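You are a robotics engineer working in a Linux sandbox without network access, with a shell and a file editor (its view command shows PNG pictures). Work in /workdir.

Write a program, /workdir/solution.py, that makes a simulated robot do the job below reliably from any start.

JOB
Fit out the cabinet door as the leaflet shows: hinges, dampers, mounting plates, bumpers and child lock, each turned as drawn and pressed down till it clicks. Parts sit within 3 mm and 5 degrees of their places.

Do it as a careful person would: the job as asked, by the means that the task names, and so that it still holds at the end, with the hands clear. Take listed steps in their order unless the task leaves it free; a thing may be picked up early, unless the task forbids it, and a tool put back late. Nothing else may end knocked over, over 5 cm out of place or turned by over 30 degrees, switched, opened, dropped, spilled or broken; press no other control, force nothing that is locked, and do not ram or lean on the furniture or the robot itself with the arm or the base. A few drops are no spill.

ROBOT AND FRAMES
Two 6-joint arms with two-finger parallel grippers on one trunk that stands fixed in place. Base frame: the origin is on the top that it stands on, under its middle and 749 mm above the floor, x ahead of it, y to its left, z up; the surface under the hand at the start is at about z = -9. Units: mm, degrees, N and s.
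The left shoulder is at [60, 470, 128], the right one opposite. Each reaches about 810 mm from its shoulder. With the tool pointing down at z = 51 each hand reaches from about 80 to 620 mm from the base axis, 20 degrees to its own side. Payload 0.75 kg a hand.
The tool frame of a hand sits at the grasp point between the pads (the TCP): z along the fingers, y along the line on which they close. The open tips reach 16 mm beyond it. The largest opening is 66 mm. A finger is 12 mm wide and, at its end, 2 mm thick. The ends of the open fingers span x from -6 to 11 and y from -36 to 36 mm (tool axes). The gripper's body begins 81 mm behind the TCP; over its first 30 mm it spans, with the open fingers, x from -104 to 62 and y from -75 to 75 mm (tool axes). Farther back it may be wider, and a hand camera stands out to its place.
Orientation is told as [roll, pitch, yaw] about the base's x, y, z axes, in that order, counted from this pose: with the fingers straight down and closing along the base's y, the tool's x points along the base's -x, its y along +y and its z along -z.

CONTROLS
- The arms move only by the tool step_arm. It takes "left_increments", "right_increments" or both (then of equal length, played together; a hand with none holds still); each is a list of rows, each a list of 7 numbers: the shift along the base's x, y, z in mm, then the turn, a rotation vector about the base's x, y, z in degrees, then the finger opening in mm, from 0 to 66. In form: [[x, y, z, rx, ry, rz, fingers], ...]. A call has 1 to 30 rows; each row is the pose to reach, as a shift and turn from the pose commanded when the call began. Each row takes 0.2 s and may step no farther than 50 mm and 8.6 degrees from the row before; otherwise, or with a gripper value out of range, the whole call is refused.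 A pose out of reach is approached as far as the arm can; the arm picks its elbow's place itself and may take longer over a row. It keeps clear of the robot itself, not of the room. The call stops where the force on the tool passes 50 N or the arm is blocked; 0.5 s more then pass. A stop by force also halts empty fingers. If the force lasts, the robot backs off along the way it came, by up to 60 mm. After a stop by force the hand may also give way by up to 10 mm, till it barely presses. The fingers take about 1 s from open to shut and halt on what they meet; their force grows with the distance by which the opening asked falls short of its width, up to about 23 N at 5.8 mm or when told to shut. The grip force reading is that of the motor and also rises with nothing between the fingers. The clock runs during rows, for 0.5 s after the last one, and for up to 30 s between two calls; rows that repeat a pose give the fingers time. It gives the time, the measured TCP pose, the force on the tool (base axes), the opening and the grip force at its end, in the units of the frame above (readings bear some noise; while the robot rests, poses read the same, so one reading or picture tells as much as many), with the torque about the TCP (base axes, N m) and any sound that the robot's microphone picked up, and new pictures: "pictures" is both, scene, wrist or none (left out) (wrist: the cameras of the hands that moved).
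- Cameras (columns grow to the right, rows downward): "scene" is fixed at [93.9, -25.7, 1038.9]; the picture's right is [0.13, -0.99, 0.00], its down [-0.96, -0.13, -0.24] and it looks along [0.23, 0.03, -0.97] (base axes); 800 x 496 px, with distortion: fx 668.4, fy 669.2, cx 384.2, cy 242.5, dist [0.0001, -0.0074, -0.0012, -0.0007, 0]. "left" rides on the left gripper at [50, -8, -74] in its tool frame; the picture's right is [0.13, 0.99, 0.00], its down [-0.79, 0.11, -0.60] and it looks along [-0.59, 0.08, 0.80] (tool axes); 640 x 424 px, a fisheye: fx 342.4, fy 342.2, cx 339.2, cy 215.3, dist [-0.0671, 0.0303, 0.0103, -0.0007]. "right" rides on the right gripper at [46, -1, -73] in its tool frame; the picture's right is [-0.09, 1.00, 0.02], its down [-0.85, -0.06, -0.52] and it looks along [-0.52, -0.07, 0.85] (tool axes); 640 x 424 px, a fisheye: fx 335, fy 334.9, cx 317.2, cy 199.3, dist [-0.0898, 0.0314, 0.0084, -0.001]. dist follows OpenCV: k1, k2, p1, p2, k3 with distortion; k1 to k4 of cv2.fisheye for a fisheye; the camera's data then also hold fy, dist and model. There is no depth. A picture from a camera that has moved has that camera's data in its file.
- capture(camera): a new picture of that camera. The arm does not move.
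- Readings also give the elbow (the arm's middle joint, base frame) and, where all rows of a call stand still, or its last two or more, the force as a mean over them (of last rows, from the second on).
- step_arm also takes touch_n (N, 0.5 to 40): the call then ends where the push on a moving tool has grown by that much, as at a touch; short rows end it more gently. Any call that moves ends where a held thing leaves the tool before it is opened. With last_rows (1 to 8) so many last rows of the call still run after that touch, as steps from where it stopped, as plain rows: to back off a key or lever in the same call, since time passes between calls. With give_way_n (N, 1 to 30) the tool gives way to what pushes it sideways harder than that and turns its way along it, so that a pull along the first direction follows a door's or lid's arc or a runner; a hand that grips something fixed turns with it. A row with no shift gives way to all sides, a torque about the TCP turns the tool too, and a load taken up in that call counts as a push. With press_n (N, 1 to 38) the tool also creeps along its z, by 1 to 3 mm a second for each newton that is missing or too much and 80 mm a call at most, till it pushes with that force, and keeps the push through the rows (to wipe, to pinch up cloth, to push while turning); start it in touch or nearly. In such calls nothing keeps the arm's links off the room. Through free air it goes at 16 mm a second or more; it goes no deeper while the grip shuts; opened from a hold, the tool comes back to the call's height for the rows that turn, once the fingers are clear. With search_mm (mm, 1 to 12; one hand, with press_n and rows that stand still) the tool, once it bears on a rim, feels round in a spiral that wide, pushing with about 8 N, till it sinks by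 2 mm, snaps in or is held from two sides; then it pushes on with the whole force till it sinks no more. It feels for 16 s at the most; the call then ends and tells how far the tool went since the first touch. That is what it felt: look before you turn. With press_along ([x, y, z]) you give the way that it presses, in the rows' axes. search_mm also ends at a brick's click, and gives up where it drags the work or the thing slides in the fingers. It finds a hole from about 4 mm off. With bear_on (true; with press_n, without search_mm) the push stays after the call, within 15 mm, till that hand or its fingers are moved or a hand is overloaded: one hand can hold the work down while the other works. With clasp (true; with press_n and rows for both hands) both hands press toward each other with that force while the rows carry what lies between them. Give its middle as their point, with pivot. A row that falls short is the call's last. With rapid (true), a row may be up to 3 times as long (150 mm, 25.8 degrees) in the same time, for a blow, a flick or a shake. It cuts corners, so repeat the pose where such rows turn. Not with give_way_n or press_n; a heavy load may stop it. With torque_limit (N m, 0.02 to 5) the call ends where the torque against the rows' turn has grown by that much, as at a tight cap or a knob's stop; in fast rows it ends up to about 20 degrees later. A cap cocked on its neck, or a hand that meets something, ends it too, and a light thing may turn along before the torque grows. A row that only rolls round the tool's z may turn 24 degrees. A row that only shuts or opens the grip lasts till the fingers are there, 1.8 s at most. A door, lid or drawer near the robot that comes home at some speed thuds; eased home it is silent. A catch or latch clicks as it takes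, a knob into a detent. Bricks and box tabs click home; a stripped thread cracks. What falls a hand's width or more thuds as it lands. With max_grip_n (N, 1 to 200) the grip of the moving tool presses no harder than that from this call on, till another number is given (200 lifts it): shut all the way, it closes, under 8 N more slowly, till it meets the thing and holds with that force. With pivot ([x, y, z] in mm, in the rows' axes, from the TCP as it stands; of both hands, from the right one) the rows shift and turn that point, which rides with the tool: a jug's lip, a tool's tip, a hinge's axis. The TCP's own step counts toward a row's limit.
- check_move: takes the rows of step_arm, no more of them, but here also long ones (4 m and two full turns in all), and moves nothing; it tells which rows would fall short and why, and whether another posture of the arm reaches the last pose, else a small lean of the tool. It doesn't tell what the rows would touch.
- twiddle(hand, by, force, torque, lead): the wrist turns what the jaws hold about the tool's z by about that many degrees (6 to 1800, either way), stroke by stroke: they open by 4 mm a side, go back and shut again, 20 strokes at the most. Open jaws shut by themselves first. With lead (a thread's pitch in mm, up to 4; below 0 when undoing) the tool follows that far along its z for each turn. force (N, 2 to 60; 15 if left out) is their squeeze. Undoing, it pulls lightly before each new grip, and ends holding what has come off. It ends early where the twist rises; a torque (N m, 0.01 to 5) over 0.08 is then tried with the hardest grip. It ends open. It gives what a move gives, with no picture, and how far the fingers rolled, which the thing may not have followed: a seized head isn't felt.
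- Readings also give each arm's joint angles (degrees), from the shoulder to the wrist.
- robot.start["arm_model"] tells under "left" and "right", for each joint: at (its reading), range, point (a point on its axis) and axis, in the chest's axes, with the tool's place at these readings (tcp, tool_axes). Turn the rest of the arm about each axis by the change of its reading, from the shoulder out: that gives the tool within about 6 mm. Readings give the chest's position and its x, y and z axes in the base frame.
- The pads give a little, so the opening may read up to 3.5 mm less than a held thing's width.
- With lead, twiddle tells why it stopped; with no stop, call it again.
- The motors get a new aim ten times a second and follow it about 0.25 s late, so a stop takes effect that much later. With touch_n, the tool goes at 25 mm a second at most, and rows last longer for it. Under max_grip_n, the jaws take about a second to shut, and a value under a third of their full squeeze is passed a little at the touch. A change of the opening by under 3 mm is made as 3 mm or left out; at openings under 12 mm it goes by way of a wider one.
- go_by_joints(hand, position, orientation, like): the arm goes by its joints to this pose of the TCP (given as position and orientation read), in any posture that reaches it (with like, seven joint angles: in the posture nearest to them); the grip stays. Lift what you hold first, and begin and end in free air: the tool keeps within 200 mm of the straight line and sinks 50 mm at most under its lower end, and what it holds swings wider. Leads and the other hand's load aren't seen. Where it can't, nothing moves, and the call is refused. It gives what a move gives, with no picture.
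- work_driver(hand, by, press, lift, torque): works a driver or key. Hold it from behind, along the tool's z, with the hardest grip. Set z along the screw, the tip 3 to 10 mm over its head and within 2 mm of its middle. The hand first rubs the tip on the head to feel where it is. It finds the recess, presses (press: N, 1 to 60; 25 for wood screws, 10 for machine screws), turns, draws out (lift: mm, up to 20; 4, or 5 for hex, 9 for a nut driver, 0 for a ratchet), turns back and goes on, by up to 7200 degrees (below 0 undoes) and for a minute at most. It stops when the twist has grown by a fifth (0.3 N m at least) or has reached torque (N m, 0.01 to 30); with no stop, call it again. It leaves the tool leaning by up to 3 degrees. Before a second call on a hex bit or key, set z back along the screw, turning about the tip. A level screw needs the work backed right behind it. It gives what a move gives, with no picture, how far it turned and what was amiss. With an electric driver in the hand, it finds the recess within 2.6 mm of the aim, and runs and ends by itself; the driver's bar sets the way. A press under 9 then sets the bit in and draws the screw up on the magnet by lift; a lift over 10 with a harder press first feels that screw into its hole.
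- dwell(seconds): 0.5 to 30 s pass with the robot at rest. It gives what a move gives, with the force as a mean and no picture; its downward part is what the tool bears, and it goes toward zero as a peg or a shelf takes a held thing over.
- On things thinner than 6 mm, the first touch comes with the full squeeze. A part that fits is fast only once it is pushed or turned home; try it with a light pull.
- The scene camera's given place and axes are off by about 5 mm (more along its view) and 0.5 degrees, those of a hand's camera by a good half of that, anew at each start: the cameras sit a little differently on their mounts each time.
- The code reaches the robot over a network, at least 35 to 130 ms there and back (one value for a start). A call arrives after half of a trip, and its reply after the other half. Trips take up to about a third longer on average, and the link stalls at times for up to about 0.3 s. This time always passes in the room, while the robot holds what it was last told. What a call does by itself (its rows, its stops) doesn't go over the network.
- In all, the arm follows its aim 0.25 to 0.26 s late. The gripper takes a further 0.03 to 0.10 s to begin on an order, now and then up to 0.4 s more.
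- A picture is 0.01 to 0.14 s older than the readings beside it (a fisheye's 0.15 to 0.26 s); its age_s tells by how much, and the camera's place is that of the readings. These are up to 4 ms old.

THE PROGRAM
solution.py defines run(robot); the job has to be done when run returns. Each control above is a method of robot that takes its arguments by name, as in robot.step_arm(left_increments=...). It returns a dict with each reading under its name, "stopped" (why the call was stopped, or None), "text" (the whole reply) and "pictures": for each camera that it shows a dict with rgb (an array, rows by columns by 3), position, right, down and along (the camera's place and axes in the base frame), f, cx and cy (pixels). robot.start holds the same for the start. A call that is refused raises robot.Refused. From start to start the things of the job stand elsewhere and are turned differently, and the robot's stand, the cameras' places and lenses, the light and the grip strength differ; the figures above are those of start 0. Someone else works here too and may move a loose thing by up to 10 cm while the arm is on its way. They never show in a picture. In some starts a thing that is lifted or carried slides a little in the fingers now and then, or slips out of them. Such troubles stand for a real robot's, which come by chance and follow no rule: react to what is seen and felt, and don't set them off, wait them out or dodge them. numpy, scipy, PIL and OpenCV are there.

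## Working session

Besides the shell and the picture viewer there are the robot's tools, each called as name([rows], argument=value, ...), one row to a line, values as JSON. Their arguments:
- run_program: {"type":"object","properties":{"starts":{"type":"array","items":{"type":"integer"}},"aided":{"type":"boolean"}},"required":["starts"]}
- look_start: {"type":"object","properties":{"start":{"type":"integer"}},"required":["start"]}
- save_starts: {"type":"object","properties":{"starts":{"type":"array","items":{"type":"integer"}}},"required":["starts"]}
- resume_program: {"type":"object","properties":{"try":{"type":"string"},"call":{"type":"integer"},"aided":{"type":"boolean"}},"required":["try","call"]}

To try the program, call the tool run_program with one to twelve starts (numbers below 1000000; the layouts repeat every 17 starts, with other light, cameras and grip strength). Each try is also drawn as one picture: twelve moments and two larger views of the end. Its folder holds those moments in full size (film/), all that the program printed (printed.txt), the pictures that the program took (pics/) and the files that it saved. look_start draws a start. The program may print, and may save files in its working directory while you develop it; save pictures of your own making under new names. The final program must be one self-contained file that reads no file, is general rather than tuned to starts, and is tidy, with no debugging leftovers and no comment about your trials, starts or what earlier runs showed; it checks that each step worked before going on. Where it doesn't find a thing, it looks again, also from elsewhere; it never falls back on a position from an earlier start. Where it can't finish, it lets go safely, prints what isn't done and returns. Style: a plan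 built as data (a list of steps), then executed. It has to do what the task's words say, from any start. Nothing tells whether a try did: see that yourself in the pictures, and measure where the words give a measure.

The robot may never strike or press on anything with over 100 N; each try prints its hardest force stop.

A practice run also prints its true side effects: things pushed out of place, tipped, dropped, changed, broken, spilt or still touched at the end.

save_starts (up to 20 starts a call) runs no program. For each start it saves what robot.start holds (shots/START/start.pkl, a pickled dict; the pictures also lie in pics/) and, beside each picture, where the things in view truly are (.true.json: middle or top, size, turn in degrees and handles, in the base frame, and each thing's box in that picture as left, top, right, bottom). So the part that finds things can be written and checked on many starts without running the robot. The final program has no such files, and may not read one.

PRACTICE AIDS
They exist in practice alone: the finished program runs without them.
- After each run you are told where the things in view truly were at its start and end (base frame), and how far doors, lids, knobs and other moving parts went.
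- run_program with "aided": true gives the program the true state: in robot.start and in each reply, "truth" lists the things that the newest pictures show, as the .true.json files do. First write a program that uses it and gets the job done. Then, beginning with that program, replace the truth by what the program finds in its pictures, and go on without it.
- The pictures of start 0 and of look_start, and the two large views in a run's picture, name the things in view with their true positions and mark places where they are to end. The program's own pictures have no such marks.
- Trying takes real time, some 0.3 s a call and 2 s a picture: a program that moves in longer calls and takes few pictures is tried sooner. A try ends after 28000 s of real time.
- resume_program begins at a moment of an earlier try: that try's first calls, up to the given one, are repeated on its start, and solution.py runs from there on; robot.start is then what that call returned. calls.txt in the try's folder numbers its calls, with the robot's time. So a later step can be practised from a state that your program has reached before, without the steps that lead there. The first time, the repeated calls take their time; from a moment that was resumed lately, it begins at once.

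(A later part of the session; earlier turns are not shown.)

```bash
cd /workdir && cat src/70_world.py src/72_calibrate.py
```

```text
# ---------------------------------------------------------------- the work place

@dataclass(eq=False)
class Thing:
    """Something on the table; the pose of an arm's load is in the tool frame."""
    kind: str
    shape: Shape
    pose: np.ndarray
    clicked: bool = False
    presses: int = 0

    @property
    def centre(self):
        return apply(self.pose, self.shape.centre)

    def gaps(self, cloud, far=25.0):
        """Distance to each of these balls, up to far."""
        local, gaps = (cloud[:, :3] - self.pose[:3, 3]) @ self.pose[:3, :3], np.full(len(cloud), far)
        near = (abs(local - self.shape.centre) - self.shape.half).max(1) - cloud[:, 3] < far
        if near.any():
            gaps[near] = np.minimum(self.shape.distance(local[near]) - cloud[near, 3], far)
        return gaps

    def hides(self, points, eye):
        back = inverse(self.pose)
        return self.shape.hides(apply(back, points), apply(back, eye), 0)


@functools.cache
def finger_screen(gap):
    return Shape(fingers(gap) + finger_roots(gap), spacing=30)


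def placed(cloud, T):
    return np.c_[apply(T, cloud[:, :3]), cloud[:, 3]]


class World:
    """What is known of the table, and the ways of looking at it and of moving over it."""

    CRUISE = 122.0
    PARKED = np.array([-5.0, -15, 105, 0, 90, 0])

    def __init__(self, robot):
        self.robot, self.working = robot, None
        self.arms = [Arm(robot, side) for side in SIDES]
        self.forget()

    def forget(self):
        self.calibration = Calibration(self.robot.start)
        for arm in self.arms:
            arm.calibration = self.calibration
        self.slabs, self.parts, self.searched, self.failures = {}, [], [], []
        self.fixtures = [Thing("robot", Shape([rod((x, y, -20), (x, y, top), radius, "black")], spacing=500), np.eye(4))
                         for x, y, top, radius in ROBOT_COLUMNS]
        self.scale, self.shapes, self.stale = 0.0, {}, False
        self.surveys = []       # what each survey has left lacking
        self.refresh()

    @property
    def table(self):
        return self.calibration["table"][0]

    @property
    def door(self):
        return next((slab for slab in self.slabs.values() if slab.kind == "door"), None)

    @property
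    def things(self):
        return [*self.slabs.values(), *self.parts, *self.fixtures]

    def refresh(self):
        """Takes over the calibration's newest scale and places."""
        if abs(self.calibration["scale"][0] - self.scale) > 4e-4:
            self.scale = self.calibration["scale"][0]
            self.shapes = {kind: nominal_shape(kind).scaled(self.scale) for kind in MODELS}
        for name, slab in self.slabs.items():
            slab.shape, slab.pose = self.shapes[slab.kind], self.calibration.slab(name)

    def add_slab(self, kind, T):
        name = f"{kind} {len(self.calibration.blocks)}"
        self.calibration.declare(name, [T[0, 3], T[1, 3], heading(T)], [60, 60, 20])
        self.slabs[name] = Thing(kind, self.shapes[kind], T)
        return name

    def name_of(self, slab):
        return next(name for name in self.slabs if self.slabs[name] is slab)

    def shift(self, slab, T):
        """Gives a slab a new pose, together with the parts on it."""
        for part in self.parts:
            if (abs(apply(inverse(slab.pose), part.centre)) < slab.shape.half + 6)[:2].all():
                part.pose = T @ inverse(slab.pose) @ part.pose
        slab.pose = T

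    @contextlib.contextmanager
    def without(self, part):
        self.parts.remove(part)
        try:
            yield
        finally:
            self.parts.append(part)

    def look(self, arm):
        arm.settle()
        picture = self.robot.capture(camera=arm.side)["pictures"][arm.side]
        view = self.posed(View(picture, arm.side, arm.joints, arm.gap))
        if arm.load:
            view.screens.append((arm.load.shape, view.tool @ arm.load.pose, 1.0))
        return view

    def posed(self, view):
        """The view, with its camera placed by the newest calibration."""
        view.tool = self.calibration.tool(view.side, view.joints)
        view.camera = view.tool @ self.calibration.mount(view.side)
        view.screens = [(finger_screen(round(view.gap)), view.tool, 1.0)]
        return view

    def screened(self, view, *exposed):
        """The view with all the known things but these as screens."""
        things = [thing for thing in self.things if thing not in exposed]
        return view.varied(screens=view.screens + [(thing.shape, thing.pose, 0.3) for thing in things])

    def sight(self, view, name, fit):
        """Feeds a slab's fit to the calibration."""
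        self.calibration.add(view.side, view.joints, name, view.camera, fit, self.scale)
        self.refresh()
        self.posed(view)

    def floor(self, places):
        """The height of the table or slab at each place."""
        heights = np.full(np.shape(places)[:-1], self.table)
        for slab in self.slabs.values():
            local = (np.asarray(places)[..., :2] - slab.pose[:2, 3]) @ slab.pose[:2, :2]
            for solid in slab.shape.solids:
                low, high = solid.points.min(0), solid.points.max(0)
                inside = ((local > low[:2]) & (local < high[:2])).all(-1)
                heights = np.maximum(heights, self.table + high[2] * inside)
        return heights

    def gaps(self, cloud):
        """Distance from each ball of a cloud to the table and to all that stands on it."""
        return np.min([cloud[:, 2] - cloud[:, 3] - self.table] + [thing.gaps(cloud) for thing in self.things], axis=0)

    def clearance(self, cloud):
        return self.gaps(cloud).min()

    def nearest_arm(self, place):
        return min(self.arms, key=lambda arm: np.linalg.norm(arm.linkage.shoulder - place))

    def searches(self, spot):
        """How often a spot has been searched in vain."""
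        return sum(np.linalg.norm((spot - other)[:2]) < 14 for other in self.searched)

    def lacking(self):
        """The kinds of part, largest first, of which one is not accounted for."""
        known = [thing.kind for thing in self.things + [arm.load for arm in self.arms if arm.load]]
        return [kind for kind, count in COUNTS.items() if known.count(kind) < count]

    @staticmethod
    def cloud(arm):
        """The hand with its load, in the tool frame."""
        hand = hand_cloud(round(max(arm.gap, arm.opening)))
        return hand if arm.load is None else np.vstack([hand, placed(arm.load.shape.cloud, arm.load.pose)])

    def aloft(self, arm, q, height):
        """The posture, raised till all of the hand is that high over the table."""
        cloud = self.cloud(arm)
        for _ in range(4):
            lack = self.table + height - (apply(arm.pose_at(q), cloud[:, :3])[:, 2] - cloud[:, 3]).min()
            q = arm.raised(q, lack) if lack > 2 else q
        return q

    def route(self, arm, goal, height, swing, folded):
        """The postures up, across and down to a goal; on the way the arm may swing outward and fold in."""
        ends = [self.aloft(arm, q, height) for q in (arm.joints, goal)]
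        stops = [np.r_[q[0] - swing, q[1:]] for q in ends]
        if folded:
            stops[1:1] = [np.r_[q[0], self.PARKED[1:5], q[5]] for q in stops]
        legs = [(a, b) for a, b in itertools.pairwise([ends[0], *stops, ends[1]]) if (a != b).any()]
        across = ends[:1] + [self.aloft(arm, q, height) for a, b in legs for q in arm.between(a, b, 38, 6.5)]
        up, down = ([arm.raised(low, rise) for rise in np.arange(22, (arm.pose_at(high) - arm.pose_at(low))[2, 3], 22)]
                    for low, high in zip((arm.joints, goal), ends))
        return up, across, down[::-1] + [goal]

    def travel(self, arm, goal):
        """Moves to a posture over the tops of the things, once the other arm is out of the way."""
        if self.working not in (None, arm):
            self.park(self.working)
        self.working, cloud = arm, self.cloud(arm)

        def room(postures):
            return min(self.clearance(placed(cloud, arm.pose_at(q))) for q in postures)

        if apart(arm.tool, arm.pose_at(goal))[0] < 150 and room(arm.between(arm.joints, goal, 12, 5)) >= 22:
            return arm.follow([goal], 30)
        for swing, folded, rise in itertools.product((0, 12), (False, True), (0, 60)):
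            up, across, down = self.route(arm, goal, self.CRUISE + rise, swing, folded)
            if room(across) >= min(12, room([across[0], across[-1]]) - 3) and room(down) > -2:
                return arm.follow(up + across + down, 46)
        raise Trouble(f"the {arm.side} arm has no free way")

    def park(self, arm):
        self.travel(arm, self.PARKED)
        self.working = None


# ---------------------------------------------------------------- finding the door and calibrating on it

def fit_mount(calibration, views):
    """Corrects a hand camera's place on its bracket by where it sees the open fingers."""
    side, shape = views[0].side, Shape(fingers(views[0].gap))
    shape.lengths[shape.points[:, 2] < -38] = 0
    views = [view.varied(camera=calibration.brackets[side], screens=[]) for view in views]
    best = Fit(np.eye(4))
    for spacing in (5, 8):
        for shift in itertools.product(range(-1, 2), range(-1, 2), range(-2, 3)):
            fit = fit_shape(shape, pose(None, np.multiply(shift, spacing)), views, stiffness(5, 0.3), (20, 12, 6, 3, 2), np.eye(4))
            best = max(best, fit, key=lambda fit: fit.score)
        if best.score > 0.78:
            break
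    calibration.mounts[side] = inverse(best.pose) @ calibration.brackets[side]


def door_guesses(world, view):
    """Poses that the door may have, by each blue patch of its label's size."""
    red, _, blue = np.log(view.smooth + 8).transpose(2, 0, 1)
    blueness = cv2.GaussianBlur(blue - red, (0, 0), 1.5)
    mask = cv2.morphologyEx(blueness, cv2.MORPH_TOPHAT, np.ones((71, 71))) > 0.3
    mask = cv2.morphologyEx((mask & (blueness > 0.1)).astype(np.uint8), cv2.MORPH_CLOSE, np.ones((5, 5)))
    for outline in cv2.findContours(mask, cv2.RETR_EXTERNAL, cv2.CHAIN_APPROX_NONE)[0]:
        points = view.on_plane(outline[:, 0], world.table + 16)[:, :2].astype(np.float32)
        centre, size, yaw = cv2.minAreaRect(points)
        if 52 < max(size) < 92 and 16 < min(size) < 36 and cv2.contourArea(points) > 0.65 * size[0] * size[1]:
            for flip in (0, 180):
                yield pose(turn(Z, yaw + flip + 90 * (size[1] > size[0])), (*centre, world.table)) @ pose(None, 2 * Y)


def spot_door(world, view):
    """The door's fit in one picture, from its label alone."""
    fits = [Fit(np.eye(4))]
    for T in door_guesses(world, view):
        for depth in (-0.08, 0, 0.08):
            guess = shifted(T, depth * (T[:3, 3] - view.eye))
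            fits.append(fit_shape(world.shapes["door"], guess, [view], stiffness(25, 5), (24, 16, 10, 6, 3, 2), T))
    return max(fits, key=lambda fit: fit.support)


def viewpoint(world, arm, target, distance, yaw, lean=0.0, roll=0.0, row=18.0):
    """The tool's pose to look at a target; yaw counts from the arm's own direction, row from the fingers'."""
    outward = target - arm.linkage.shoulder
    rotation = turn(Z, np.degrees(np.arctan2(outward[1], outward[0]))) @ turn(Y, -lean) @ turn(X, roll) @ turn(Z, yaw) @ TOOL_DOWN
    aim = world.calibration.mount(arm.side)[:3, 3] + distance * turn(Y, -row)[:, 2]
    return pose(rotation, target - rotation @ aim)


def resight(world, view):
    """Improves the calibration with each slab that shows well in a view."""
    for name, slab in world.slabs.items():
        views = [world.screened(view, slab)]
        if Trace(slab.shape, slab.pose, views[0], 2).weights.sum() > 60:
            fit = fit_shape(slab.shape, slab.pose, views, stiffness((1, 1, 0.2), (0.05, 0.05, 0.15)), (8, 5, 3))
            fit = fit_shape(slab.shape, fit.pose, views, stiffness(6, 1.5), (2, 2))
            if fit.score > 0.5:
                world.sight(view, name, fit)


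def calibrate(world, arm):
    """Finds the door and learns the arm's errors by looking at it from many postures."""
    stances = [(300, 0, 10, 0), (250, 80, 0, 0), (270, 100, 30, 20), (230, 20, 25, 30),
               (340, -20, 35, 0), (230, -30, 20, -30), (270, -110, 30, -15), (250, -75, 0, 0)]
    views = []

    def look(target, distance, yaw, lean, roll):
        for share in np.linspace(0, 1, 11):
            q = arm.solve(viewpoint(world, arm, target + share * 120 * X, distance, yaw, lean, (1 - share) * roll))
            q = world.aloft(arm, arm.raised(q, 0), world.CRUISE + 15)
            if world.clearance(placed(world.cloud(arm), arm.pose_at(q))) >= 25:
                break
        world.travel(arm, q)
        views.append(world.look(arm))
        return views[-1]

    places = [(320, 20, 0), (220, 0, 0), (420, 0, 0), (320, -200 * SIDES[arm.side], 0)]
    for target in [world.door.centre] + places if world.door else places:
        view = look(target, *stances[0])
        fit_mount(world.calibration, views)
        fit = spot_door(world, world.posed(view))
        if fit.score > 0.6 and fit.support > 80:
            break
    else:
        raise Trouble("the door is not to be seen")
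    name = world.name_of(world.door) if world.door else world.add_slab("door", fit.pose)
    for stance in stances[1:]:
        look(fit.pose[:3, 3], *stance)
    fit_mount(world.calibration, views)
    for view in map(world.posed, views):
        door = world.door
        guess = swung(door.shape, door.pose, view)
        fits = [spot_door(world, view), fit_shape(door.shape, guess, [view], stiffness(10, 3), (12, 8, 5, 3, 2))]
        fit = max((fit for fit in fits if apart(fit.pose, door.pose)[1] < 20), key=lambda fit: fit.support, default=None)
        if fit and fit.score > 0.55:
            world.sight(view, name, fit)
    return views


def verify_calibration(world, views):
    """Checks that the door shows where it should in nearly all of each arm's views, as the fingers do."""
    for side in SIDES:
        fits = [fit_shape(world.door.shape, world.door.pose, [view], stiffness(0.3, 0.1), (3, 2)) for view in views if view.side == side]
        say("verify", *("%.2f" % fit.score for fit in fits))  #D
        if sum(fit.score > 0.5 for fit in fits) < 7 or abs(world.calibration[side + " mount"]).max() > 1.2:
            raise Trouble(f"the door's pictures from the {side} hand do not agree")


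def overflight(world, arm):
    """Pictures from above of all of the table that the arm reaches, from other places with each survey."""
    swing, twist = ((0, 0), (8, 50), (-8, -50))[len(world.surveys) % 3]
    rings = [(520, (70, 48, 26)), (425, (8, 32, 56, 80)), (320, (82, 54, 26, -2)), (215, (-4, 38, 80))]
    views = []
    if arm.load is None:
        arm.opening = 66.0
    for radius, bearings in rings:
        for bearing in bearings:
            facing = turn(Z, (bearing + swing) * SIDES[arm.side])
            place = np.r_[(arm.linkage.shoulder + radius * facing[:, 0])[:2], world.table + 200]
            T = pose(facing @ turn(Y, 6) @ turn(Z, twist) @ TOOL_DOWN, place)
            if world.clearance(placed(world.cloud(arm), T)) >= 25:
                world.travel(arm, arm.raised(arm.solve(T), 0))
                views.append(world.look(arm))
    return views
```

```bash
cd /workdir && cat src/74_survey.py src/76_parts.py
```

```text
# ---------------------------------------------------------------- finding the boards and the leaflet

class Chart:
    """A grid over the table; its rows run along y and its columns along x."""

    CELL = 2.0

    def __init__(self, low=(0, -660), high=(660, 660)):
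        self.places = np.stack(np.meshgrid(*(np.arange(a, b, self.CELL) for a, b in zip(low, high))), -1)

    def points(self, heights):
        return np.dstack([self.places, heights * np.ones(self.places.shape[:2])])

    def over(self, thing, margin):
        """The cells on a thing's footprint."""
        local = apply(inverse(thing.pose), self.points(thing.centre[2])) - thing.shape.centre
        return (abs(local) - thing.shape.half).max(2) < margin

    def edges(self, views, height, feature):
        """The edges that the views agree on at one height, as vectors of twice their normal's angle."""
        points, total, count = self.points(height), 0, 0.5
        for view in views:
            seen = view.sees(points.reshape(-1, 3)).reshape(*points.shape[:2], 1)
            image = feature(np.log(view.colours(view.project(points)) + 8))
            slope = np.atleast_3d(cv2.Sobel(image, -1, 1, 0) + 1j * cv2.Sobel(image, -1, 0, 1))
            doubled = (slope ** 2).mean(2) / ((abs(slope) ** 2).mean(2) + 0.05)
            total, count = total + seen * np.dstack([doubled.real, doubled.imag]), count + seen
        return (total / count).astype(np.float32)

    def match(self, edges, points, tangents, yaws):
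        """The place and yaw at which an outline agrees best with the edges, and how well."""
        half = int(np.linalg.norm(points[:, :2], axis=1).max() / self.CELL) + 2
        padded, results = np.pad(edges, ((half, half), (half, half), (0, 0))), []
        for yaw in yaws:
            cells = ((points @ turn(Z, yaw).T)[:, :2] / self.CELL).round().astype(int) + half
            doubled = 2 * (np.arctan2(tangents[:, 1], tangents[:, 0]) + np.radians(yaw + 90))
            template = np.zeros((2 * half + 1, 2 * half + 1, 2), np.float32)
            template[cells[:, 1], cells[:, 0]] = np.c_[np.cos(doubled), np.sin(doubled)] / len(points)
            _, merit, _, (column, row) = cv2.minMaxLoc(cv2.matchTemplate(padded, template, cv2.TM_CCORR))
            results.append((merit, pose(turn(Z, yaw), (*self.places[row, column], 0))))
        return max(results, key=lambda result: result[0])


def find_leaflet(world, views):
    """The leaflet as a wedge that leans back from the long edge between paper and table, which the door may hide."""
    chart = Chart((world.door.centre[0], -400), (720, 400))
    edges = chart.edges(views, world.table + 1, lambda image: image[..., 2] - image[..., 0])
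    edges[chart.over(world.door, 8)] = 0
    line = np.arange(-195, 196, 3.0)[:, None] * Y
    _, T = chart.match(edges, line, np.tile(Y, (len(line), 1)), np.arange(-25, 25, 0.5))
    ends = [-225, 225, *apply(inverse(T) @ world.door.pose, world.door.shape.corners)[:, 1]]
    wedge = Solid([(x, y, z) for y in ends for x, z in ((-4, 0), (220, 0), (175, 270), (220, 270))], "white")
    return Thing("leaflet", Shape([wedge], spacing=500), shifted(T, world.table * Z))


def find_boards(world, views):
    """Adds the boards that show in the views and are not known yet."""
    chart, shape, top = Chart(), world.shapes[BOARDS[0]], BOARD_TOP * world.scale
    edges = chart.edges(views, world.table + top, lambda image: image)
    rim = (abs(shape.points[:, 2] - top) < 0.1) & ~shape.flat
    while kinds := set(BOARDS) - {slab.kind for slab in world.slabs.values()}:
        for slab in world.slabs.values():
            edges[chart.over(slab, 4)] = 0
        _, T = chart.match(edges, shape.points[rim], shape.tangents[rim], np.arange(0, 180, 1.5))
        T = shifted(T, world.table * Z)
        near = best_views(views, apply(T, shape.corners), 8)
        fits = {(kind, flip): fit_shape(world.shapes[kind], T @ pose(turn(Z, flip)), near, stiffness((5, 5, 1), (0.2, 0.2, 3)), (6, 3, 2))
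                for kind in sorted(kinds) for flip in (0, 180)}
        (kind, _), fit = max(fits.items(), key=lambda item: item[1].score)
        if fit.score < 0.45:
            return
        world.add_slab(kind, fit.pose)


def locate(world, slab, views):
    """A slab's fit near its last place, or None if the views show too little of that."""
    shape, level = slab.shape, stiffness((5, 5, 0.02), (0.01, 0.01, 2))
    views = [world.screened(view, slab) for view in best_views(views, apply(slab.pose, shape.cloud[::9, :3]), 6)]
    still = fit_shape(shape, slab.pose, views, stiffness((1, 1, 0.02), (0.01, 0.01, 0.3)), (4, 3, 2))
    if still.support - still.merit < 12:
        return None
    fits = [fit_shape(shape, slab.pose, views, level, (14, 8, 4, 2))]
    if fits[0].score < 0.68:
        chart = Chart(slab.centre[:2] - shape.radius - 120, slab.centre[:2] + shape.radius + 120)
        top = (DOOR_TOP if slab.kind == "door" else BOARD_TOP) * world.scale
        rim = abs(shape.points[:, 2] - top) < 0.1
        edges = chart.edges(views, world.table + top, lambda image: image)
        for other in set(world.slabs.values()) - {slab}:
            edges[chart.over(other, 3)] = 0
        _, T = chart.match(edges, shape.points[rim], shape.tangents[rim], heading(slab.pose) + np.arange(-45, 46, 1.5))
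        fits.append(fit_shape(shape, shifted(T, world.table * Z), views, level, (10, 6, 3, 2)))
    best = max(fits, key=lambda fit: fit.merit)
    note(slab.kind[0] + " %.2f/%d" % (still.score, still.merit))  #D
    return best if best.score > 0.55 and best.merit > max(1.2 * still.merit, 0) + 8 else still


def watch(world, views):
    """Follows the slabs' small shifts; a slab that has been moved farther calls for a new survey."""
    for slab in world.slabs.values():
        if fit := locate(world, slab, views):
            way = np.linalg.norm(apply(fit.pose, slab.shape.corners) - apply(slab.pose, slab.shape.corners), axis=1).max()
            note("%.1f" % way)  #D
            if fit.score > 0.55 and fit.merit > 15:
                world.shift(slab, fit.pose)
            if fit.score < 0.27 or way > 8:
                world.stale = True
                raise Trouble(f"the {slab.kind} has been moved")


def best_views(views, points, count):
    """The views that show most of the points from nearest by."""
    merits = [view.sees(points).mean() / np.linalg.norm(view.eye - points.mean(0)) ** 2 for view in views]
    return [views[i] for i in np.argsort(merits)[::-1][:count] if merits[i] > 0]


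# ---------------------------------------------------------------- finding the parts

def plain_pixels(world, view):
    """The pixels in which only a bare, level face should show."""
    rays = view.rays(np.mgrid[:view.rgb.shape[0]:2, :view.rgb.shape[1]:2][::-1].reshape(2, -1).T)
    depths = (world.table - view.eye[2]) / np.minimum(rays[:, 2], -1e-3)
    plain = rays[:, 2] < -0.6
    for thing in world.things:
        back = inverse(thing.pose)
        depth, material = thing.shape.cast(apply(back, view.eye), rays @ back[:3, :3].T)
        bare = np.isin(material, ("white", "wood")) & (thing in world.slabs.values())
        plain, depths = plain & (bare | (depth > depths)), np.minimum(depth, depths)
    points = view.eye + rays * depths[:, None]
    heights = points[:, 2].reshape(view.rgb[::2, ::2].shape[:2])
    level = cv2.morphologyEx(heights, cv2.MORPH_GRADIENT, np.ones((3, 3))) < 0.2
    plain = (plain & view.sees(points)).reshape(heights.shape) & level
    return cv2.erode(plain.astype(np.float32), np.ones((3, 3)))


def oddness(world, views, chart):
    """How much detail all the views show on each cell of a face that should be bare."""
    points = chart.points(world.floor(chart.places) + 6).reshape(-1, 3)
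    total, count = np.zeros((2, len(points)))
    for view in views:
        image, plain = np.log(view.smooth[::2, ::2] + 10), plain_pixels(world, view)
        image = np.dstack([2.5 * image - 1.5 * image.mean(2, keepdims=True), np.ones_like(plain)]) * plain[..., None]
        fine, broad = (cv2.GaussianBlur(image, (0, 0), sigma) + 1e-6 for sigma in (0.8, 2.5))
        detail = np.minimum(np.linalg.norm(fine / fine[..., 3:] - broad / broad[..., 3:], axis=2), 0.5)
        maps = cv2.GaussianBlur(np.dstack([detail * plain, plain]), (0, 0), 2.5)
        index = np.flatnonzero(unit(view.eye - points)[:, 2] > 0.65)
        index = index[world.screened(view).sees(points[index])]
        column, row = (view.project(points[index]) / 2).round().astype(int).T
        detail, share = maps[row, column].T
        weight = share * (250 / np.linalg.norm(view.eye - points[index], axis=1)) ** 4
        total[index] += weight * np.log(0.01 + detail / (share + 1e-3))
        count[index] += weight
    usual = np.median(total[count > 0.3] / count[count > 0.3])
    on_robot = (points[:, 0] < 180) & (abs(points[:, 1]) > 350)
    odd = (np.maximum(total - usual * count, 0) / (count + 0.15) * ~on_robot).reshape(chart.places.shape[:2])
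    return cv2.morphologyEx(odd, cv2.MORPH_TOPHAT, np.ones((31, 31)))


def odd_spots(world, chart, odd, radius):
    """Places within reach where something of that radius stands out, and the larger holes; each with its oddness."""
    size = round(1.4 * radius / chart.CELL)
    ring = cv2.circle(np.zeros((2 * size + 1, 2 * size + 1), np.uint8), (size, size), size, 1)
    odd = cv2.GaussianBlur(odd, (0, 0), 0.3 * (radius - 6) / chart.CELL)
    merits = odd - 0.7 * cv2.dilate(odd, ring)
    reach = np.min([np.linalg.norm(chart.places - arm.linkage.shoulder[:2], axis=2) for arm in world.arms], axis=0)
    peaks = (odd == cv2.dilate(odd, np.ones((11, 11)))) & (merits > 0.15) & (reach < 680) & (abs(chart.places[..., 1]) < 590)
    spots = sorted(zip(merits[peaks], chart.places[peaks]), key=lambda spot: -spot[0])[:12]
    spots += [(0.5, apply(slab.pose, hole.centre)[:2])
              for slab in world.slabs.values() for hole in slab.shape.holes if hole.radius > 9.8 * world.scale]
    return [(merit, np.r_[place, world.floor(place) + 6]) for merit, place in spots]


RESTS = {
    "hinge": [Z, (0, 0.94, -0.33), (0, 1, 0.05), (0, -0.98, 0.19), (0.77, -0.64, 0), (-0.77, -0.64, 0)],
    "damper": [Z, Y, X, -X, -Z, (0, -0.95, 0.3)],
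    "plate": [Z, Y, (0, -0.79, -0.61), (0, -0.91, 0.41)],
    "bumper": [Z, Y, -Z, (0, 0.8, 0.6)],
    "lock": [Z, Y, -Y, X, -X, (0.87, 0, -0.5), (-0.87, 0, -0.5), (0, -0.92, -0.38)],
}


def all_round(count):
    """Directions spread evenly over a sphere."""
    z, yaw = np.linspace(1 - 1 / count, 1 / count - 1, count), 2.4 * np.arange(count)
    return np.c_[np.sqrt(1 - z * z) * np.cos(yaw), np.sqrt(1 - z * z) * np.sin(yaw), z]


def leanings(kind):
    """The upward directions of a part that leans on something."""
    return [turn(X, degrees)[2] for degrees in range(18, 180, 18)] if kind == "bumper" else all_round(70)


def resting(up):
    """The shortest rotation that brings this direction of a part to the top."""
    return turn(X, 180) if up[2] < -0.999 else turn(unit(np.cross(up, Z)), angle(np.array(up), Z))


class Patch:
    """The edges around a place in one view, by direction, for trying outlines at many shifts at once."""

    BINS = 8

    def __init__(self, view, centre, radius, shifts):
        self.view, self.middle = view, view.project(centre)
        self.step = 1.2 * view.focal[0] / np.linalg.norm(centre - view.eye)
        moves = ((view.project(centre + shifts) - self.middle) / self.step).round().astype(int)
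        reach, self.half = abs(moves).max(), round(1.3 * radius) + 4
        self.moves, size = moves + reach, self.half + reach
        pixels = self.middle + self.step * np.mgrid[-size:size + 1, -size:size + 1].T
        dx, dy = ((view.colours(pixels + way) - view.colours(pixels - way)) / 2 for way in 1.2 * np.eye(2))
        floor = 0.035 * view.colours(pixels).mean(2) + view.grain
        ways = np.arange(self.BINS) * np.pi / self.BINS
        energy = np.array([((np.cos(way) * dx + np.sin(way) * dy) ** 2).sum(2) for way in ways], np.float32)
        strength = energy / (energy + floor.astype(np.float32) ** 2 + 4 * np.roll(energy, self.BINS // 2, axis=0))
        strength = np.array([(layer + cv2.dilate(layer, np.ones((3, 3)))) / 2 for layer in strength])
        self.windows = np.lib.stride_tricks.sliding_window_view(strength, (2 * reach + 1,) * 2, (1, 2))

    def merits(self, shape, T):
        """How well the shape's edges agree with the picture's at each shift."""
        trace = Trace(shape, T, self.view, 0)
        cells = ((trace.pixels - self.middle) / self.step).round().astype(int) + self.half
        column, row = np.clip(cells, 0, self.windows.shape[1] - 1).T
        way = (np.arctan2(*trace.normals.T[::-1]) / np.pi * self.BINS).round().astype(int) % self.BINS
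        total = np.tensordot(trace.weights.astype(np.float32), self.windows[way, row, column], 1)
        return total[self.moves[:, 1], self.moves[:, 0]] - 0.45 * trace.weights.sum()


def pose_guesses(world, kind, spot, views, ups):
    """Poses of a part near a spot with one of these directions upward, likeliest first."""
    shape = world.shapes[kind]
    radius = 8 + shape.radius / 2
    across = np.arange(-radius, radius + 1, 1.5)
    places = np.array([p for p in itertools.product(across, across) if np.hypot(*p) <= radius])
    floors = world.floor(spot[:2] + places)
    base = world.floor(spot[:2])
    heights = np.arange(max(floors.min() - 12, world.table), floors.max() + 7, 3)
    shifts = np.array([(*place, height - base) for height in heights for place in places])
    patches = [Patch(view.varied(screens=view.screens[:1]), np.r_[spot[:2], base + shape.half.min()], shape.radius, shifts)
               for view in views]
    guesses = []
    for up in ups:
        for yaw in range(0, 1 if kind == "bumper" and abs(up[2]) == 1 else 360, 15):
            rotation = turn(Z, yaw) @ resting(up)
            T = pose(rotation, np.r_[(spot - rotation @ shape.centre)[:2], base - (shape.corners @ rotation[2]).min()])
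            merits = sum(patch.merits(shape, T) for patch in patches)
            guesses.append((merits.max(), shifted(T, shifts[merits.argmax()])))
    return [T for _, T in sorted(guesses, key=lambda guess: -guess[0])]


def without_rims(world, view):
    """The view with the rims of the slabs' holes blanked, which could pass for round parts."""
    mask = view.field.astype(np.uint8)
    for slab in world.slabs.values():
        for hole in slab.shape.holes:
            for ring in (hole.points[:, 2] > hole.centre[2], hole.points[:, 2] < hole.centre[2]):
                pixels = view.project(apply(slab.pose, hole.points[ring])).round().astype(np.int32)
                cv2.polylines(mask, [cv2.convexHull(pixels)], True, 0, 4)
    return view.varied(field=mask > 0)


def plausible(world, shape, T):
    """Whether a part so placed rests on something and is inside nothing."""
    gaps = world.gaps(placed(shape.cloud, T))
    cores = np.array([(*solid.centre, 0) for solid in shape.solids])
    return gaps.min() < 2.5 and np.mean(gaps < -2) < 0.08 and np.mean(world.gaps(placed(cores, T)) < -0.5) < 0.3 + 0.4 / len(cores)


def recognise(world, kind, spot, views, ups, hints=()):
    """The best fit of such a part near a spot, from the likeliest poses and from those hinted at."""
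    shape, best = world.shapes[kind], Fit(pose(None, spot))
    around = spot + np.array(list(itertools.product((-9, 9), (-9, 9), (0, 12))))
    views = [without_rims(world, view) for view in best_views([world.screened(view) for view in views], around, 4)]
    if len(views) > 1:
        count, reaches = (8, (6, 4, 2)) if len(ups) < 10 else (20, (14, 9, 6, 4, 2))
        for T in [*hints, *pose_guesses(world, kind, spot, views, ups)[:count]]:
            fit = fit_shape(shape, T, views, stiffness(3, 10, pose(None, shape.centre)), reaches)
            if fit.merit + fit.evidence > best.merit + best.evidence and plausible(world, shape, fit.pose):
                best = fit
    return best


def close_views(world, spot, height):
    """Pictures of a spot from all round, with the hand at least that high over the table."""
    arm = world.nearest_arm(spot)
    if arm.load is None:
        arm.opening = 66.0
    cloud, postures = world.cloud(arm), []
    around = spot + np.array(list(itertools.product((-6, 0, 6), (-6, 0, 6), (0,))))
    for yaw in (-130, -45, 45, 130):
        choices = []
        for twist, lean, roll in itertools.product((0, -25, 25), (0, -15, 15, 35), (0, -15, 15)):
            for distance in (165, 190, 215, 245, 280):
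                T = viewpoint(world, arm, spot, distance, yaw + twist, lean, roll, 26 if arm.load is None else 10)
                eye, q = apply(T, world.calibration.mount(arm.side)[:3, 3]), arm.solve(T)
                hand = placed(cloud, T)
                if arm.linkage.margin(q) > 1 and hand[:, 2].min() > world.table + height and world.clearance(hand) > 22:
                    hidden = np.any([thing.hides(around, eye) for thing in world.things], axis=0).mean()
                    slant = abs(angle(eye - spot, Z) - 27)
                    choices.append((distance + 120 * hidden + 1.5 * slant + 0.4 * np.abs([twist, lean, roll]).sum(), q))
                    break
        postures += [q for _, q in sorted(choices, key=lambda choice: choice[0])[:1]]
    views = []
    for q in sorted(postures, key=lambda q: q[5] * -np.sign(arm.joints[5])):
        world.travel(arm, q)
        views.append(world.look(arm))
    return views


def find_parts(world, views):
    """Adds the lacking parts that the views show plainly; returns the doubtful spots with their promise."""
    chart, doubts = Chart(), []
    for kind in world.lacking():
        for odd, spot in odd_spots(world, chart, oddness(world, views, chart), world.shapes[kind].radius):
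            if kind in world.lacking():
                fit = recognise(world, kind, spot, views, RESTS[kind])
                part = Thing(kind, world.shapes[kind], fit.pose)
                if fit.merit > 12 and kind != "bumper" and not world.searches(part.centre):
                    world.parts.append(part)
                else:
                    doubts.append((min(fit.evidence, 12) + 8 * odd - 5 * world.searches(spot), kind, spot))
    return doubts


def examine(world, spot, former=None):
    """Looks closely at a spot and returns the part that is there: the one that was thought to be, or a lacking one."""
    views = close_views(world, spot, 110 if {"hinge", "plate"} & set(world.lacking()) else 55)
    watch(world, views)
    kinds, hints, fits = world.lacking(), [], []
    if former:
        world.parts.remove(former)
        kinds, hints = [former.kind], [former.pose]
    for ups in (RESTS.get, leanings):
        fits += [(kind, recognise(world, kind, spot, views, ups(kind), hints)) for kind in kinds]
        kind, fit = max(fits, key=lambda item: item[1].merit + item[1].evidence)
        if fit.score > 0.5 and fit.merit >= 6:
            break
    say("examine", spot.round(), kind, len(views), len(fits), "%.2f/%d/%d" % (fit.score, fit.merit, fit.evidence), "up", fit.pose[2, :3], *(["off", degs(offset_of(fit.pose, former.pose))] if former else []))  #D
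    keep("examine", views, world, kind=kind, pose=fit.pose, spot=spot, hints=hints)  #D
    if fit.evidence < 6 or fit.score < (0.33 if kind == "bumper" else 0.41):
        world.searched.append(spot)
        return None
    world.parts.append(replace(former, pose=fit.pose) if former else Thing(kind, world.shapes[kind], fit.pose))
    return world.parts[-1]


def seek_parts(world, views):
    """Finds the lacking parts in views from above, with a closer look at the likeliest spots."""
    visited = []
    world.surveys.append(None)
    for _, kind, spot in sorted(find_parts(world, views), key=lambda doubt: -doubt[0]):
        known = visited + [part.centre for part in world.parts]
        if kind in world.lacking() and len(visited) < 8 and all(np.linalg.norm((spot - other)[:2]) > 14 for other in known):
            visited.append(spot)
            examine(world, spot)
    world.surveys[-1] = world.lacking()
    say("lacking", world.lacking())  #D


def is_gone(world, part, views):
    """Whether the views show that a part is no longer where it was."""
    views = best_views([world.screened(view, part) for view in views], apply(part.pose, part.shape.cloud[::9, :3]), 4)
    return fit_shape(part.shape, part.pose, views, stiffness(1, 2), (3, 2)).merit < 0


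def survey(world):
    """Looks over the whole table for what has been moved or lost."""
    views = [view for arm in world.arms for view in overflight(world, arm)]
    keep("survey", views, world)  #D
    for slab in world.slabs.values():
        if (fit := locate(world, slab, views)) and fit.score > 0.5:
            world.shift(slab, fit.pose)
    find_boards(world, views)
    world.parts = [part for part in world.parts if part.clicked or not is_gone(world, part, views)]
    world.stale = False
    seek_parts(world, views)
```

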